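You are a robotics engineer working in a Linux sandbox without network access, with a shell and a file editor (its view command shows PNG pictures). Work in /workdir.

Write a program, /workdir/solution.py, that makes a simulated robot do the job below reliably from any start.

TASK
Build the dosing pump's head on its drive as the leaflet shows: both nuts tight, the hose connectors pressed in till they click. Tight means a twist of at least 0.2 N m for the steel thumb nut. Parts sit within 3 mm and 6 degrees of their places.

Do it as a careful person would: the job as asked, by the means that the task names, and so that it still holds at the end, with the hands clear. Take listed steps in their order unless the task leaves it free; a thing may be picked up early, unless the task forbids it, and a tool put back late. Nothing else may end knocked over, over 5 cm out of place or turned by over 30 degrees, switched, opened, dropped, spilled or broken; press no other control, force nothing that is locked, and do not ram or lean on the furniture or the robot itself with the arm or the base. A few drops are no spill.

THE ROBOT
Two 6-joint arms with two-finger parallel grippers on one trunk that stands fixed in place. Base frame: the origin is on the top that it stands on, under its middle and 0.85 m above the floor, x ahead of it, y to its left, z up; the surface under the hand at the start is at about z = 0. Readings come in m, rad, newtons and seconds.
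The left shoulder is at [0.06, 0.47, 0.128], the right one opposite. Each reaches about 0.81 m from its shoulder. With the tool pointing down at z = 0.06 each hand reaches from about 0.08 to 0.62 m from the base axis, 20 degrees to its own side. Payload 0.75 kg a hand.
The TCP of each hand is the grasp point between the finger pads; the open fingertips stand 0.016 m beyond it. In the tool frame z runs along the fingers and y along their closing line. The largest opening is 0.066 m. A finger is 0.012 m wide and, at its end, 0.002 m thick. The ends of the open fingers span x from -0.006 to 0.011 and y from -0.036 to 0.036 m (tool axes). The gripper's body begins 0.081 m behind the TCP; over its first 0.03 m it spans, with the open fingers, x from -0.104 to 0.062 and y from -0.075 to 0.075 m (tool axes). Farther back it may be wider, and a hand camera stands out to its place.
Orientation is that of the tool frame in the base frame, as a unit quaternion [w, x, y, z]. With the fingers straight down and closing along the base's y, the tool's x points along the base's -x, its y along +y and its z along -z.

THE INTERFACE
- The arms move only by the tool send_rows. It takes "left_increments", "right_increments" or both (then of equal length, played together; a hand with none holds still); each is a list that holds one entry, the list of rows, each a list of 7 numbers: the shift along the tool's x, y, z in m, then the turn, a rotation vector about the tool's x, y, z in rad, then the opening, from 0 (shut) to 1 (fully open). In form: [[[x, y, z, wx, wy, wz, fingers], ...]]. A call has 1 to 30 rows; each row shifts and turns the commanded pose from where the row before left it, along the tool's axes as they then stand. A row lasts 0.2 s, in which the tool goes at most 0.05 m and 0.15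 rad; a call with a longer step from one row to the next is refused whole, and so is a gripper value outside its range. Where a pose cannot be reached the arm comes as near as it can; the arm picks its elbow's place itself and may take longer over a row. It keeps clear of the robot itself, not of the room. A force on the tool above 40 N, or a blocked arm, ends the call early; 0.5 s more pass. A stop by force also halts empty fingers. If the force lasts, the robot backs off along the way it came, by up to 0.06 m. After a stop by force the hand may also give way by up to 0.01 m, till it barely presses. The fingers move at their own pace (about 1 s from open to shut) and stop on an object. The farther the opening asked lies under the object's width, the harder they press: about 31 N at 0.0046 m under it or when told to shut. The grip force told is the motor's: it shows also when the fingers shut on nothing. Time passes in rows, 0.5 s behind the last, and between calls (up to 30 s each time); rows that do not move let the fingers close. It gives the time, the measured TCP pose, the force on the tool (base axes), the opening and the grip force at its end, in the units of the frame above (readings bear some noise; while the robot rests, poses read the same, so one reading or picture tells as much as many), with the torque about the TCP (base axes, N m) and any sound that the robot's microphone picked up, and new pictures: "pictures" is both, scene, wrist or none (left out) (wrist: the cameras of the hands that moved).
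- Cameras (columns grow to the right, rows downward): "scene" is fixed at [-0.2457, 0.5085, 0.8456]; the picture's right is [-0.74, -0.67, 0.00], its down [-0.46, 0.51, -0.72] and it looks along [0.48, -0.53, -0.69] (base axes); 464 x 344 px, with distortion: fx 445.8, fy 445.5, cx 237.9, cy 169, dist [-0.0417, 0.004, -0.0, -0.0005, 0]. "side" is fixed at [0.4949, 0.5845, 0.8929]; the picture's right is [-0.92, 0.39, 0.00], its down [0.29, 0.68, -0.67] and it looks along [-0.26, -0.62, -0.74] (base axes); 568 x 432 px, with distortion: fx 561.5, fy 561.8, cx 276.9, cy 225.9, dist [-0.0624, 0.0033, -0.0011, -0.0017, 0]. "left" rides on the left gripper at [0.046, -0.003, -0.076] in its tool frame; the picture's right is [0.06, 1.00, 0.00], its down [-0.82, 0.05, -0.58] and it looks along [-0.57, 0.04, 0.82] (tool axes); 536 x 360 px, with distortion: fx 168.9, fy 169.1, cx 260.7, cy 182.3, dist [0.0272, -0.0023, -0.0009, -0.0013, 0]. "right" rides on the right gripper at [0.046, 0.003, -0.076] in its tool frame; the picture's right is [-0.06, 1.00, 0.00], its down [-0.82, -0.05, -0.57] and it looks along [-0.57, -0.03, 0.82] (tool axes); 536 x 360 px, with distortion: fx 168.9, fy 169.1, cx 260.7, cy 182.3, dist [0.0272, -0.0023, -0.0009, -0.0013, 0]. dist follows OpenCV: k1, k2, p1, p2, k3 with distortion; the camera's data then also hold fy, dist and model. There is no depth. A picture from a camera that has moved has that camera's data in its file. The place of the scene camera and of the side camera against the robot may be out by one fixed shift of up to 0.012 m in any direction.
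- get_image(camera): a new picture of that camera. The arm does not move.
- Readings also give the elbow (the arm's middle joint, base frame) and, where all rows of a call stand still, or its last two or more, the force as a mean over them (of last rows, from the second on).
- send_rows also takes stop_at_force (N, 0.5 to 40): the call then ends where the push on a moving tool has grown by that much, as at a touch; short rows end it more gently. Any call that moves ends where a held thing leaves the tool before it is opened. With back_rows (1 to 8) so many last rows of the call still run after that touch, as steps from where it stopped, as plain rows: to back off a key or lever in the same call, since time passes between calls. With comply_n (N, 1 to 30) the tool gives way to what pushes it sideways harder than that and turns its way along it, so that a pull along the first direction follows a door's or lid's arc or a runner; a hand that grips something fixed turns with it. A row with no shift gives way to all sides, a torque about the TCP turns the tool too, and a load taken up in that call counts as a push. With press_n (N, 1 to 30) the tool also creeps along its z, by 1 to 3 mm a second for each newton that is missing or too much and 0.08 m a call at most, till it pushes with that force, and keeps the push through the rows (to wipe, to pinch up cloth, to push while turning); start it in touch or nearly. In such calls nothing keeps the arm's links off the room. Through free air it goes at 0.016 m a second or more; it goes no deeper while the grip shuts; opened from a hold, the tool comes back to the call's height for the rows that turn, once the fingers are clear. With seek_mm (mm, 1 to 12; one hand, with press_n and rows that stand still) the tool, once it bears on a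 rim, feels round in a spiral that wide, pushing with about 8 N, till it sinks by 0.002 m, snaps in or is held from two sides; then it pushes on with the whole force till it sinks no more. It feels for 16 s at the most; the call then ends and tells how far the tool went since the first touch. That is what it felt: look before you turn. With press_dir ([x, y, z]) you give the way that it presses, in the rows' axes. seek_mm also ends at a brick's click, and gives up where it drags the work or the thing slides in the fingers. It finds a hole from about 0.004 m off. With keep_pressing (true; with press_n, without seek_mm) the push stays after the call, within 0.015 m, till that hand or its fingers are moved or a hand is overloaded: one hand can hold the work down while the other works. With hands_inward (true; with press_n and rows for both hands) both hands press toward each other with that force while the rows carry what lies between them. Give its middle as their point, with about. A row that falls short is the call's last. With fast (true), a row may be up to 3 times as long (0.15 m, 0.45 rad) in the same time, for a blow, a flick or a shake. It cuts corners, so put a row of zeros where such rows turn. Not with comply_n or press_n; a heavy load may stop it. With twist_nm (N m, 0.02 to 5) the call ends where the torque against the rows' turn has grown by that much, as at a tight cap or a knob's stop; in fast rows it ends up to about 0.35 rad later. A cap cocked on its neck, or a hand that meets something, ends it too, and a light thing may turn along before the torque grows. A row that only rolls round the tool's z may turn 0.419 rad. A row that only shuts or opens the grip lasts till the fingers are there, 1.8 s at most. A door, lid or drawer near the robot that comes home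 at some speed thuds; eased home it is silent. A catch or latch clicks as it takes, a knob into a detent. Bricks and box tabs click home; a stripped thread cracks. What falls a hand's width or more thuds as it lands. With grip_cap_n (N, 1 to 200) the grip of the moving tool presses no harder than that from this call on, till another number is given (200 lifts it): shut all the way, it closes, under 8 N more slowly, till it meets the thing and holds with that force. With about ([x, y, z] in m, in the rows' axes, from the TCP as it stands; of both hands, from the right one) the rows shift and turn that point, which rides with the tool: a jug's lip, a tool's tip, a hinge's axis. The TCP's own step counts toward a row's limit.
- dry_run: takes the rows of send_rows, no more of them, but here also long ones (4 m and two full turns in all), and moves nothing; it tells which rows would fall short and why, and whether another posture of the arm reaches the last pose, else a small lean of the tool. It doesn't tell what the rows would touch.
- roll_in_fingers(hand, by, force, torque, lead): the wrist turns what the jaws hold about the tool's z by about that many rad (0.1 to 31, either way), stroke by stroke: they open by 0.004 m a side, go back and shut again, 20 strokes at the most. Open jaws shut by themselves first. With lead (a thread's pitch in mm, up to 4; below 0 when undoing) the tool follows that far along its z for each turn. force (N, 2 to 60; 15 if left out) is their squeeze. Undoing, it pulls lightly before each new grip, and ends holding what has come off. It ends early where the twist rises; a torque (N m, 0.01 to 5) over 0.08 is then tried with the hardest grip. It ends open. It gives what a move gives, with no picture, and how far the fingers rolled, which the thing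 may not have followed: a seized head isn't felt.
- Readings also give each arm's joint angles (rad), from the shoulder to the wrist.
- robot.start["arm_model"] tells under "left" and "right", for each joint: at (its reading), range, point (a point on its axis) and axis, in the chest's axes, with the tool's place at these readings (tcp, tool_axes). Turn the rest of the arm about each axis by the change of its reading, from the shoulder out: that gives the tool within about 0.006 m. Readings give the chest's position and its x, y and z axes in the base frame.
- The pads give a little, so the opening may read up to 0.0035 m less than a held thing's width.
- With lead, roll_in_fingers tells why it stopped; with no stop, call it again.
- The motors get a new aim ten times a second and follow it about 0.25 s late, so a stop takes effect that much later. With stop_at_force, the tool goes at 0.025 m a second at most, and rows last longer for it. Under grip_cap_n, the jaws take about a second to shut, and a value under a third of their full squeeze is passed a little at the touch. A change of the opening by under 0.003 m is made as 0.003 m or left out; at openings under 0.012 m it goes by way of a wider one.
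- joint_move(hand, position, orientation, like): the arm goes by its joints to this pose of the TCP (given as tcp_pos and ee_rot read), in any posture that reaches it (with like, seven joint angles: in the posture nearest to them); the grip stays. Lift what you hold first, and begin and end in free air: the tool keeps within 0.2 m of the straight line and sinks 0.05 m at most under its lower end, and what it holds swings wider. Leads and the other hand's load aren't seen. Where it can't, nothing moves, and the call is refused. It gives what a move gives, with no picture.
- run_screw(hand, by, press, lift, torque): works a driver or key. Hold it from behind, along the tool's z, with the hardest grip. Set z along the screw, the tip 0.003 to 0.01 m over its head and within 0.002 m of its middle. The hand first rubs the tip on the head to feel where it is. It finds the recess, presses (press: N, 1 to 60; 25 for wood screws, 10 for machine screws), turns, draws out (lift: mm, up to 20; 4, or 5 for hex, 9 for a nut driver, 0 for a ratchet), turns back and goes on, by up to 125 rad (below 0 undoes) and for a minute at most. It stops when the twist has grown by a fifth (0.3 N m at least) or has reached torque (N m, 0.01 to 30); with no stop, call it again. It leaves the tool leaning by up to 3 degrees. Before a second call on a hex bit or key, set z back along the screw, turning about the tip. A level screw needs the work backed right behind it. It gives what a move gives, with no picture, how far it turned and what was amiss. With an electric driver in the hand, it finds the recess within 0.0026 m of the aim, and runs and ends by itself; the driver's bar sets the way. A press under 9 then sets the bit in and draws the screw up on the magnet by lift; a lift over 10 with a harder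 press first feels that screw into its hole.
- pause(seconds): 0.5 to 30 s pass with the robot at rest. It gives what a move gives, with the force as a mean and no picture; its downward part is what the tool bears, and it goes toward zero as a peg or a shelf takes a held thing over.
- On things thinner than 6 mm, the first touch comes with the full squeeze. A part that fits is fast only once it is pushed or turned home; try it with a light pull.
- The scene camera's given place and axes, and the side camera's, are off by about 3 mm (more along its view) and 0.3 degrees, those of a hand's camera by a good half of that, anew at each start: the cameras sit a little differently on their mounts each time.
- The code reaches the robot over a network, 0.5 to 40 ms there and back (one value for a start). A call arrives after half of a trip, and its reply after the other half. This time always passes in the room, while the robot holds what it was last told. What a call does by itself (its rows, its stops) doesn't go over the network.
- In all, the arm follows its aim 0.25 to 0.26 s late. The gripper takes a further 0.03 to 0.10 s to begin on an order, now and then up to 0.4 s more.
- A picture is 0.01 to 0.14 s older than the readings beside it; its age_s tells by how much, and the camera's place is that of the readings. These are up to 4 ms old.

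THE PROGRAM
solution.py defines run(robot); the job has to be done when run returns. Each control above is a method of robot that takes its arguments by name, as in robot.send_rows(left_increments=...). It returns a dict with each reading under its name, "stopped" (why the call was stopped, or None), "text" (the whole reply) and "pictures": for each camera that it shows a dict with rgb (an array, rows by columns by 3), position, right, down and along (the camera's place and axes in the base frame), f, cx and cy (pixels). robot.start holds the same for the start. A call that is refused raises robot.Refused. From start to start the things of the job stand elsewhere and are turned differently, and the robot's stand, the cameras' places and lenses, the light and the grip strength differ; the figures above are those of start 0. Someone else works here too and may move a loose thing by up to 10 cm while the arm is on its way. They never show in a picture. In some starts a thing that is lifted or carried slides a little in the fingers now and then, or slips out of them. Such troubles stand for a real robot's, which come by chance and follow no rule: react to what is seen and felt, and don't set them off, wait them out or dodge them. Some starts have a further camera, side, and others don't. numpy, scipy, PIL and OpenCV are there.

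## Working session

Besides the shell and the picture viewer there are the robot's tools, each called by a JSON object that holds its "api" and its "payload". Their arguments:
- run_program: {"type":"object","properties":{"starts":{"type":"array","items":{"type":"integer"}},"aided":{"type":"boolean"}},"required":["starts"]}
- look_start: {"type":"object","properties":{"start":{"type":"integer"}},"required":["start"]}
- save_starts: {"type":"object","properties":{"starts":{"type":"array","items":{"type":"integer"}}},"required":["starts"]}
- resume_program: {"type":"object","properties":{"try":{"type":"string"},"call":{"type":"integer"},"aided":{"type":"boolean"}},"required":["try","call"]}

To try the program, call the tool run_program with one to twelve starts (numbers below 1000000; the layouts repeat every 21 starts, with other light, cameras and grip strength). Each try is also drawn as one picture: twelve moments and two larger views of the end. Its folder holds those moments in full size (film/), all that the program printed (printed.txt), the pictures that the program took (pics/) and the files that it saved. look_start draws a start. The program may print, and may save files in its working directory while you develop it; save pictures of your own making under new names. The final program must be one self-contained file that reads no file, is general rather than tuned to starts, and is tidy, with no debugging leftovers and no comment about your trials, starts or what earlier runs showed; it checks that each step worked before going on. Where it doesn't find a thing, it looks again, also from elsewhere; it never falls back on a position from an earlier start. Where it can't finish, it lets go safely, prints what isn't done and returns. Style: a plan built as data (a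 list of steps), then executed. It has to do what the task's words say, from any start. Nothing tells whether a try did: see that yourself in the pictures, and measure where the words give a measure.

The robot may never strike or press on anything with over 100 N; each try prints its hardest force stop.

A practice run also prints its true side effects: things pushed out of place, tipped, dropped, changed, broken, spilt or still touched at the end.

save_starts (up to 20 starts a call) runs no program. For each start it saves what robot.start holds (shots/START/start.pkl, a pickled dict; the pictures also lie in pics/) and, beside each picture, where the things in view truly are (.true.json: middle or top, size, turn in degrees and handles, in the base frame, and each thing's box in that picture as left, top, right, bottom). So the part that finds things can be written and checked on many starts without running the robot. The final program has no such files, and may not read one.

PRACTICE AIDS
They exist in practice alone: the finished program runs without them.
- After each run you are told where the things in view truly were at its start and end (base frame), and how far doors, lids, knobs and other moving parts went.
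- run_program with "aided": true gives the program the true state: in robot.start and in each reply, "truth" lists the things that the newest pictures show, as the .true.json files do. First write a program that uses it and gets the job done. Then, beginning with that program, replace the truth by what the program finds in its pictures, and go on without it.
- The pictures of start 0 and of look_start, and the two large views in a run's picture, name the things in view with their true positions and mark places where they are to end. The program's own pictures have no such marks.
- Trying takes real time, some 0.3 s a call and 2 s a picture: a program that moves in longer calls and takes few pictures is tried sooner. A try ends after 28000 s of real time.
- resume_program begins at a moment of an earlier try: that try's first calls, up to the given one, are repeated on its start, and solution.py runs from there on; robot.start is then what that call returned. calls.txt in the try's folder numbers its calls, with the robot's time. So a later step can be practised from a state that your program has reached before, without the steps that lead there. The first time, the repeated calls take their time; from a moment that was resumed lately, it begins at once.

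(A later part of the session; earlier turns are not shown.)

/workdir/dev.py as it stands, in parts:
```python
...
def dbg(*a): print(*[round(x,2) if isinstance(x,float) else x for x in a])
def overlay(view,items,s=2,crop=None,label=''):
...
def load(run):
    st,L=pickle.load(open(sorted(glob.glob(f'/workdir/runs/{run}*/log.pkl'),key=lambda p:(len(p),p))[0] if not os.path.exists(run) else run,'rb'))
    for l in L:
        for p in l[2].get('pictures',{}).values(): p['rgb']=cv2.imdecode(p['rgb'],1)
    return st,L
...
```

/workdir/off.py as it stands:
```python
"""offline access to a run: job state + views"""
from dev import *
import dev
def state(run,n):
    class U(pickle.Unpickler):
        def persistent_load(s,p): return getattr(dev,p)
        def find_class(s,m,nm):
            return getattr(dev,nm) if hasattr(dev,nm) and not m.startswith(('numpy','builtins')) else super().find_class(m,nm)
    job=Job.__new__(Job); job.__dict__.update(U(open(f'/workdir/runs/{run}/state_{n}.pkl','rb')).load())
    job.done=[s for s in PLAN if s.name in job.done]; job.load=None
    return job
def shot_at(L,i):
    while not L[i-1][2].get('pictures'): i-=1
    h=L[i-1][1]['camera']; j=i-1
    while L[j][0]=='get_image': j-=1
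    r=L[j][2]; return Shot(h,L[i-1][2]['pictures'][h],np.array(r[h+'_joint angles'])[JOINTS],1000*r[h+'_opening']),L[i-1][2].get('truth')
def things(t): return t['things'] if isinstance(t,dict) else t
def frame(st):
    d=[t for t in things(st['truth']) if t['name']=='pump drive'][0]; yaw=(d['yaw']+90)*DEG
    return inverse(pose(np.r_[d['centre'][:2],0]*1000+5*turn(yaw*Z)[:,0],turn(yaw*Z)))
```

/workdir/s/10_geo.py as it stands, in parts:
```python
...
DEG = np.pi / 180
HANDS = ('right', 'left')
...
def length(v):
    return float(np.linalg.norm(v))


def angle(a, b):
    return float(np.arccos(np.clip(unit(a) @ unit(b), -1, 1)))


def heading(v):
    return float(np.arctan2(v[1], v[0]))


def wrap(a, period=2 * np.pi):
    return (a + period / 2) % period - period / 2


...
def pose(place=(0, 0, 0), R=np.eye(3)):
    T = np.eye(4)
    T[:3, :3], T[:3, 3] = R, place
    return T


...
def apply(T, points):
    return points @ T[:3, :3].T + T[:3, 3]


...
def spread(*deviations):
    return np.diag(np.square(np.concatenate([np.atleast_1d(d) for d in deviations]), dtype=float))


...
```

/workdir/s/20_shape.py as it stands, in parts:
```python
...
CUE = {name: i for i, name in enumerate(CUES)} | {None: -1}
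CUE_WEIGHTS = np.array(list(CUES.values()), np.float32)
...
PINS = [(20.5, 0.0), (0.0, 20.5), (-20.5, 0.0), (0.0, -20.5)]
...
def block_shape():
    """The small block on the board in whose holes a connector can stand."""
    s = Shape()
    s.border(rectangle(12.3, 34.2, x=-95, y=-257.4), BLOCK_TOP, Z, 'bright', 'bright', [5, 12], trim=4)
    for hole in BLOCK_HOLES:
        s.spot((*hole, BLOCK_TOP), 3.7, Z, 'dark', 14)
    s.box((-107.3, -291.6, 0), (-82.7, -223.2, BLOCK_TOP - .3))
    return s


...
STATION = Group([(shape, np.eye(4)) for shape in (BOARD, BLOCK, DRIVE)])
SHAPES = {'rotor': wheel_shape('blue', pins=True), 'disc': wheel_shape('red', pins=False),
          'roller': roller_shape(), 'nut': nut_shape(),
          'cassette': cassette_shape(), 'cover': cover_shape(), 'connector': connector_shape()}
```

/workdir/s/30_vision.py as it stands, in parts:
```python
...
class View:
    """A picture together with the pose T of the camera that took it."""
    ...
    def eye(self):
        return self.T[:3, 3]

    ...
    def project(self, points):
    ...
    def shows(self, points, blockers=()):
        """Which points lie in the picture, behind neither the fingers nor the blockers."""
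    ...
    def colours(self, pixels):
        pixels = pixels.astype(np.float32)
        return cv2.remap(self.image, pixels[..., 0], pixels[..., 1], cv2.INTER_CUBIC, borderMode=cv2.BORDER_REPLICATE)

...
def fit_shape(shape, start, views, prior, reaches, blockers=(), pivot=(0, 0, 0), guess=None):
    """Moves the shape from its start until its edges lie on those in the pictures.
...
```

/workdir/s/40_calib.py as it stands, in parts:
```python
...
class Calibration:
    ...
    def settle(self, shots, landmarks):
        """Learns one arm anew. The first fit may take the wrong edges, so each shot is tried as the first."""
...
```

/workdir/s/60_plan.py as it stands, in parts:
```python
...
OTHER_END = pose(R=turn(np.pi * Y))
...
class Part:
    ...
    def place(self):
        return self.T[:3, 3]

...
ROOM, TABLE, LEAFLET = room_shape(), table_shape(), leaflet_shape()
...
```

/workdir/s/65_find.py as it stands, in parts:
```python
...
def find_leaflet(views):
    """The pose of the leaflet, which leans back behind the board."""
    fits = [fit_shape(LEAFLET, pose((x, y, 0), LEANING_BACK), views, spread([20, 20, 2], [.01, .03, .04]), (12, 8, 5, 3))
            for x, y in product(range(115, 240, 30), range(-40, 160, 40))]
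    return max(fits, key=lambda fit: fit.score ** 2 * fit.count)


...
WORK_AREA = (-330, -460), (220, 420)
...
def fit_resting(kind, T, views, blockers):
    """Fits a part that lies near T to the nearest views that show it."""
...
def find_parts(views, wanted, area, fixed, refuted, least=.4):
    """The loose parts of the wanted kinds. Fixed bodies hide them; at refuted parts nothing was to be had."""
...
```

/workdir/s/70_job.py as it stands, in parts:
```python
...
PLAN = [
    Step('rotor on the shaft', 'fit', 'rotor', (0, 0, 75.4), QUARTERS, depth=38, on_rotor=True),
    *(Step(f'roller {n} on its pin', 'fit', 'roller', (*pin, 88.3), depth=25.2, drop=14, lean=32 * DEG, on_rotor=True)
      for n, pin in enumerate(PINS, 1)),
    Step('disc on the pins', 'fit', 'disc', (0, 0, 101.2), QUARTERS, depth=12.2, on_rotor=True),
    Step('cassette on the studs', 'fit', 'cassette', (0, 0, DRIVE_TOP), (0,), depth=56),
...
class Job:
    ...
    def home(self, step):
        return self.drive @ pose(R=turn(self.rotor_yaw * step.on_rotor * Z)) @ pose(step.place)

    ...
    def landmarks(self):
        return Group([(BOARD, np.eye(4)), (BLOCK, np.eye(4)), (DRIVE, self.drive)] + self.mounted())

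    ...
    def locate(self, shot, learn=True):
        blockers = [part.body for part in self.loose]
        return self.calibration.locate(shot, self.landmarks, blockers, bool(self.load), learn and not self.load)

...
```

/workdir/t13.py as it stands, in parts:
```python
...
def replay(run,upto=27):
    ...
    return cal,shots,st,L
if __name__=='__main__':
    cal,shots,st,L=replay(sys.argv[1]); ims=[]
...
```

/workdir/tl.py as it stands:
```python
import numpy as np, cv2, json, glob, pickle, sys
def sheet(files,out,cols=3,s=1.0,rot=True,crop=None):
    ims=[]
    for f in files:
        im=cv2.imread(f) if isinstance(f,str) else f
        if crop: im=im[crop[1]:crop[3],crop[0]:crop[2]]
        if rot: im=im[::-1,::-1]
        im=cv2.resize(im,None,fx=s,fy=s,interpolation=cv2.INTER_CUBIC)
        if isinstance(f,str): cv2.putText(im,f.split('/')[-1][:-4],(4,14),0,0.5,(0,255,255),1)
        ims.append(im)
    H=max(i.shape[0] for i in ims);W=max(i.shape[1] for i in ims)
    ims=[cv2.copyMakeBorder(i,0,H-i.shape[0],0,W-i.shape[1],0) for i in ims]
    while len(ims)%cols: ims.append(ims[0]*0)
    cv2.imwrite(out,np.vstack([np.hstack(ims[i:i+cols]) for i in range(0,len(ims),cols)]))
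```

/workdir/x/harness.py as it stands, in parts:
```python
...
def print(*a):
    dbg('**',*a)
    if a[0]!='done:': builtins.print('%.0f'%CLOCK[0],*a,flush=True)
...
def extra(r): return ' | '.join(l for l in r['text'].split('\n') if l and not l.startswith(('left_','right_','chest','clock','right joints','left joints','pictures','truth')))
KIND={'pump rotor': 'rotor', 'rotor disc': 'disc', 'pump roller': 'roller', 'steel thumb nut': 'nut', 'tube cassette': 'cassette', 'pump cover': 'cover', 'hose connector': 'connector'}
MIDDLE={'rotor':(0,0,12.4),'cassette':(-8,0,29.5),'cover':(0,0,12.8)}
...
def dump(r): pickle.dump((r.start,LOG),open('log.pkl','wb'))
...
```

```bash
cd /workdir; cat > t20.py <<'E'
from off import *
import dev
dev.dbg=lambda *a:None
def first_survey(run):
    f=f'v/sv_{run}.pkl'
    if not os.path.exists(f):
        from t13 import replay
        st,L=load(run); n=next((i for i in range(2,len(L)) if sum(l[0]=='get_image' and l[1]['camera'] in HANDS for l in L[:i])>=13),len(L))
        cal,shots,st,L=replay(run,n)
        for h in HANDS: cal.settle([s for s in shots if s.hand==h],STATION)
        views=[v for v in (cal.locate(s,STATION,learn=False) for s in shots) if v.located]; F=frame(st)
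        tr={(t['name'],tuple(t['centre'])):dict(t,p=apply(F,np.array(t['centre'])*1000),dyaw=heading(F[:3,0])) for l in L[:n] for t in things(l[2].get('truth',[]))}
        pickle.dump(([dict(v.__dict__,image=v.image.astype(np.uint8)) for v in views],list(tr.values()),find_leaflet(views[::2]).T),open(f,'wb'))
    vs,tr,leaf=pickle.load(open(f,'rb')); views=[]
    for d in vs:
        v=View.__new__(View); v.__dict__.update(d); v.image=v.image.astype(np.float32); views.append(v)
    return views,tr,STATION.bodies+[(LEAFLET,leaf)]
if __name__=='__main__':
  for run in sys.argv[1:]:
    views,tr,fixed=first_survey(run); tr=[t for t in tr if t['name']=='hose connector']
    parts=find_parts(views,['connector']*3,WORK_AREA,fixed,[],least=.3); out=[]
    for p in parts:
        f=fit_resting('connector',p.T,views,fixed); g=fit_resting('connector',p.T@pose((0,0,-3.9))@OTHER_END,views,fixed)
        t=min(tr,key=lambda t:length(t['p']-p.place)); e=t['p']-p.place
        out.append('%.2f/%d flip %.2f e%s dyaw %.0f t%d'%(f.score,f.count,g.score,e.round().astype(int) if length(e)<15 else 'PHANTOM',wrap(heading(p.T[:3,2])-t['yaw']*DEG-t['dyaw'])/DEG,t['tilt']))
    print(run[-2:],' | '.join(out))
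E
(python3 t20.py 024_start{22,23,24,26,27,31} 023_start8 > /tmp/a.txt 2>&1 & python3 t20.py 024_start{32,35,36,38,39,41} 023_start13 > /tmp/b.txt 2>&1; wait); cat /tmp/a.txt /tmp/b.txt
```

```text
22 0.95/150 flip 0.83 e[1 0 0] dyaw 0 t91 | 0.91/156 flip 0.79 e[2 0 0] dyaw -85 t91 | 0.51/81 flip 0.57 ePHANTOM dyaw 124 t91
23 0.94/134 flip 0.76 e[-1  1  0] dyaw 84 t91 | 0.91/158 flip 0.78 e[0 0 0] dyaw -84 t91 | 0.38/151 flip 0.40 ePHANTOM dyaw 67 t91
24 0.88/167 flip 0.77 e[1 1 0] dyaw -84 t91 | 0.85/152 flip 0.77 e[0 0 0] dyaw -83 t91 | 0.56/147 flip 0.47 ePHANTOM dyaw 47 t91
26 0.90/86 flip 0.76 e[1 1 0] dyaw -89 t91 | 0.51/141 flip 0.33 ePHANTOM dyaw -152 t91 | 0.94/40 flip 0.79 e[1 0 0] dyaw 90 t91
27 0.92/136 flip 0.81 e[0 0 0] dyaw 4 t91 | 0.91/150 flip 0.71 e[ 0  0 -1] dyaw -84 t91 | 0.46/156 flip 0.50 ePHANTOM dyaw -98 t91
31 0.94/143 flip 0.83 e[1 1 0] dyaw -0 t91 | 0.91/163 flip 0.76 e[0 1 0] dyaw 0 t91 | 0.45/150 flip 0.37 ePHANTOM dyaw -91 t91
t8 0.91/146 flip 0.75 e[ 1  0 -1] dyaw 85 t91 | 0.78/161 flip 0.65 e[0 1 0] dyaw 84 t91 | 0.32/143 flip 0.44 ePHANTOM dyaw -65 t91
32 0.95/150 flip 0.80 e[-1  1  0] dyaw -84 t91 | 0.92/155 flip 0.82 e[-3  0  0] dyaw -0 t91 | 0.49/147 flip 0.42 ePHANTOM dyaw -65 t91
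35 0.93/134 flip 0.78 e[ 2 -1  0] dyaw 84 t91 | 0.88/136 flip 0.77 e[3 0 0] dyaw -1 t91 | 0.43/147 flip 0.37 ePHANTOM dyaw -69 t91
36 0.94/150 flip 0.82 e[-1  1  0] dyaw 84 t91 | 0.91/152 flip 0.80 e[0 0 0] dyaw -1 t91 | 0.46/132 flip 0.50 ePHANTOM dyaw 151 t91
38 0.95/161 flip 0.85 e[0 0 0] dyaw 85 t91 | 0.91/158 flip 0.74 e[1 0 0] dyaw -84 t91 | 0.41/148 flip 0.45 ePHANTOM dyaw 146 t91
39 0.94/141 flip 0.79 e[-1  0  0] dyaw 3 t91 | 0.92/164 flip 0.79 e[0 0 0] dyaw 3 t91 | 0.58/120 flip 0.53 ePHANTOM dyaw 82 t91
41 0.89/153 flip 0.74 e[0 0 0] dyaw 85 t91 | 0.82/148 flip 0.95 e[2 1 0] dyaw -95 t91 | 0.47/144 flip 0.37 ePHANTOM dyaw -41 t91
13 0.94/140 flip 0.82 e[0 0 0] dyaw -84 t91 | 0.69/159 flip 0.65 e[0 0 0] dyaw 1 t91 | 0.49/149 flip 0.54 ePHANTOM dyaw 59 t91
```

```bash
cd /workdir; cat > /tmp/t.py <<'E'
import sys; sys.path.insert(0,'/workdir')
from t20 import *
s=SHAPES['connector']
for i,d,T,p in pickle.load(open('v/conn.pkl','rb')):
    v=View.__new__(View); v.__dict__.update(d); T=pose(p,T[:3,:3])
    f=[fit_shape(s,T@o,[v],spread([4,4,.6],[.04,.04,.13]),(10,6,4,2.5,1.5)) for o in (np.eye(4),OTHER_END,pose((0,0,-3.9))@OTHER_END)]
    print(i,'tilt %.0f sight %.0f'%(angle(T[:3,2],Z)/DEG,angle(T[:3,2],v.eye-p)/DEG),*['%.2f/%d'%(g.score,g.count) for g in f])
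for run in ['024_start%d'%n for n in (22,23,24,26,27,31,32,35,36,38,39,41)]:
    views,tr,fixed=first_survey(run); out=[]
    for p in find_parts(views,['connector']*3,WORK_AREA,fixed,[],least=.3):
        c=apply(p.T,np.array([[0,0,-2.]])); vs=[v for v in sorted(views,key=lambda v:length(v.eye-p.place)) if v.shows(c,fixed).all()][:3]
        col=np.array([v.colours(v.project(c)[None])[0,0] for v in vs])
        out.append('%s %s'%(p.place[:2].round().astype(int),(col@CUE_WEIGHTS[CUE['green']]/col.mean(1)).round(2)))
    print(run[-2:],*out)
E
python3 /tmp/t.py
```

```text
491 tilt 90 sight 71 0.88/53 0.49/54 0.63/54
494 tilt 90 sight 72 0.92/37 0.41/32 0.54/35
498 tilt 0 sight 70 0.84/36 0.36/33 0.47/36
500 tilt 0 sight 70 0.85/36 0.43/33 0.48/36
514 tilt 0 sight 50 0.83/50 0.50/51 0.66/51
516 tilt 0 sight 21 0.94/40 0.91/35 0.90/36
520 tilt 90 sight 117 0.84/52 0.48/53 0.65/53
523 tilt 90 sight 117 0.91/30 0.38/31 0.55/31
526 tilt 90 sight 118 0.90/31 0.37/30 0.49/31
528 tilt 90 sight 120 0.86/31 0.40/31 0.40/30
612 tilt 91 sight 118 0.86/52 0.50/53 0.63/53
616 tilt 90 sight 118 0.93/32 0.33/31 0.50/32
637 tilt 91 sight 18 0.63/18 0.35/12 0.47/12
641 tilt 0 sight 19 0.69/18 0.68/14 0.60/13
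703 tilt 0 sight 22 0.89/40 0.88/32 0.93/32
707 tilt 0 sight 23 0.91/41 0.84/35 0.88/35
712 tilt 0 sight 29 0.86/22 0.72/17 0.69/17
716 tilt 0 sight 29 0.84/22 0.71/19 0.75/19
732 tilt 1 sight 20 0.93/38 0.98/33 0.98/32
22 [ -59 -357] [0.77 0.91 1.01] [  58 -332] [0.8  0.87 0.78] [ 109 -182] [0.48 0.51 0.43]
23 [ -54 -293] [0.71 0.74 0.71] [-110  -75] [0.71 0.83 0.8 ] [ 172 -149] [0.63 0.64 0.64]
24 [-100 -138] [0.72 0.8  0.72] [-61 107] [0.72 0.72 0.76] [ 45 358] [0.64 0.63 0.61]
26 [-182 -198] [0.88 0.77 0.88] [ 54 345] [0.55 0.55 0.55] [-214 -195] [0.87]
27 [ -93 -328] [0.77 0.85 0.83] [-112  -72] [0.79 0.81 0.83] [ 187 -163] [0.6  0.56 0.6 ]
31 [-167 -234] [0.82 0.81 0.84] [ -92 -379] [0.87 0.98 0.91] [ 46 356] [0.66 0.67 0.66]
32 [-130 -227] [0.79 0.82 0.72] [ -59 -363] [0.76 0.8  0.87] [ 48 347] [0.52 0.54 0.51]
35 [-130 -220] [0.68 0.71 0.74] [-107 -352] [0.67 0.77 0.82] [ 45 353] [0.64 0.63 0.61]
36 [-126 -185] [0.74 0.7  0.74] [  82 -327] [0.71 0.73 0.74] [ 188 -164] [0.5  0.51 0.52]
38 [ -65 -159] [0.76 0.77 0.79] [-106  -78] [0.79 0.82 1.52] [ 60 340] [0.62 0.61 0.62]
39 [ -75 -166] [0.64 0.73 0.74] [-117 -162] [0.71 0.69 0.82] [ 189 -164] [0.77 0.76 0.74]
41 [-133   31] [0.72 0.79 0.69] [ -86 -142] [0.69 0.74 0.8 ] [ 48 357] [0.58 0.58 0.58]
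```

```bash
cd /workdir; cat > /tmp/t.py <<'E'
import sys,re; sys.path.insert(0,'/workdir')
from off import *
import dev
dev.dbg=lambda *a:None
ims=[]
for run in ['025_start22','025_start29','025_start34','025_start39','023_start8','023_start13']:
    st,L=load(run); txt=open(f'runs/{run}/dbg.txt').read()
    job=state(run,1)
    calls=[int(m) for m in re.findall(r'\[(\d+) \d+\] on seat roller',txt)]
    for c in calls:
        shot,tr=shot_at(L,c)
        if L[c-2][0]=='send_rows' and L[c-3][0]=='get_image': continue
        v=job.locate(shot,learn=False); out=[]
        F=frame(st); rollers=[apply(F,np.array(t['centre'])*1000) for t in things(tr) if t['name']=='pump roller']
        have=[any(length(r[:2]-pin)<5 and 80<r[2]<95 for r in rollers) for pin in PINS]
        for k,pin in enumerate(PINS):
            T=job.home(PLAN[1+k]); a=np.arange(16)*np.pi/8
            ring=apply(T,np.c_[5.5*np.cos(a),5.5*np.sin(a),np.full(16,-7.5)])
            bl=job.landmarks.bodies+[(SHAPES['roller'],job.home(PLAN[1+j])) for j in range(4) if have[j] and j!=k]
            pts=ring[v.shows(ring,bl)]
            if len(pts)==0: out.append('-'); continue
            col=v.colours(v.project(pts)[None])[0]; b=col@CUE_WEIGHTS[CUE['blue']]/col.mean(1)
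            f=fit_shape(SHAPES['roller'],T,[v],spread([.8,.8,1],[.02,.02,.05]),(4,2.5,1.5),bl)
            out.append('%s n%d b%.2f %.2f s%.2f'%('R' if have[k] else '_',len(pts),np.median(b),(b>.25).mean(),f.score))
        print(run[-2:],c,' | '.join(out))
        if len(ims)<8 and c%2==0: ims.append(overlay(v,[(SHAPES['roller'],job.home(PLAN[1+j])) for j in range(4) if have[j]],3,crop=((0,0,88),330,300),label=f'{run[-2:]} {c}'))
sheet(ims,'v/a.png',4,1,rot=False)
E
python3 /tmp/t.py
```

```text
22 87 R n8 b-0.06 0.00 s0.84 | _ n12 b0.75 1.00 s0.17 | _ n12 b0.85 1.00 s0.00 | _ n12 b0.68 1.00 s0.17
22 112 R n13 b-0.00 0.00 s0.46 | R n12 b0.04 0.00 s0.46 | _ n12 b0.74 1.00 s0.15 | _ n16 b0.66 0.88 s0.01
22 165 R n4 b-0.07 0.00 s0.74 | R n3 b0.09 0.00 s0.77 | R n13 b-0.05 0.00 s0.87 | _ n5 b0.57 1.00 s0.00
22 216 R n3 b0.08 0.00 s0.96 | R n1 b-0.05 0.00 s0.87 | R n5 b0.10 0.00 s0.88 | R n12 b-0.08 0.00 s0.89
29 83 R n12 b-0.02 0.00 s0.88 | _ n12 b0.75 1.00 s0.10 | _ n16 b0.74 1.00 s0.00 | _ n12 b0.74 1.00 s0.13
29 108 R n12 b-0.03 0.00 s0.90 | R n12 b0.04 0.08 s0.87 | _ n12 b0.72 1.00 s0.18 | _ n16 b0.65 1.00 s0.03
29 131 - | R n11 b0.02 0.00 s0.88 | R n13 b-0.05 0.00 s0.97 | _ n12 b0.60 1.00 s0.14
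29 160 R n6 b-0.01 0.00 s0.84 | R n10 b0.03 0.00 s0.86 | R n3 b-0.01 0.00 s0.99 | R n12 b-0.05 0.00 s1.00
34 81 R n12 b-0.09 0.00 s0.40 | _ n12 b0.76 0.92 s0.10 | _ n16 b0.72 0.81 s0.31 | _ n12 b0.68 0.83 s0.12
34 198 R n12 b-0.13 0.00 s0.88 | R n11 b-0.00 0.00 s0.83 | _ n12 b0.70 1.00 s0.16 | _ n16 b0.58 1.00 s0.01
34 253 R n1 b0.04 0.00 s0.57 | R n13 b-0.02 0.00 s0.67 | R n12 b-0.06 0.00 s0.81 | _ n13 b0.63 1.00 s0.12
34 280 R n8 b-0.03 0.00 s0.98 | R n1 b-0.11 0.00 s0.58 | R n3 b-0.01 0.00 s0.63 | R n13 b-0.12 0.00 s0.87
39 77 R n12 b0.15 0.42 s0.31 | _ n12 b0.82 1.00 s0.15 | _ n16 b0.88 0.88 s0.16 | _ n12 b0.80 1.00 s0.13
39 186 R n12 b0.09 0.00 s0.82 | R n12 b0.15 0.33 s0.88 | _ n12 b0.83 1.00 s0.23 | _ n16 b0.71 1.00 s0.02
39 211 R n2 b0.05 0.00 s0.55 | R n8 b0.17 0.00 s0.77 | R n13 b0.05 0.00 s0.94 | _ n5 b0.69 1.00 s0.00
39 240 R n12 b0.13 0.00 s0.86 | - | R n12 b0.12 0.00 s0.77 | R n9 b0.05 0.00 s0.94Traceback (most recent call last):
  File "/tmp/t.py", line 13, in <module>
    v=job.locate(shot,learn=False); out=[]
  File "/workdir/s/70_job.py", line 108, in locate
    return self.calibration.locate(shot, self.landmarks, blockers, bool(self.load), learn and not self.load)
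                                         ^^^^^^^^^^^^^^
  File "/workdir/s/70_job.py", line 91, in landmarks
    return Group([(BOARD, np.eye(4)), (BLOCK, np.eye(4)), (DRIVE, self.drive)] + self.mounted())
                                                                  ^^^^^^^^^^
AttributeError: 'Job' object has no attribute 'drive'
```

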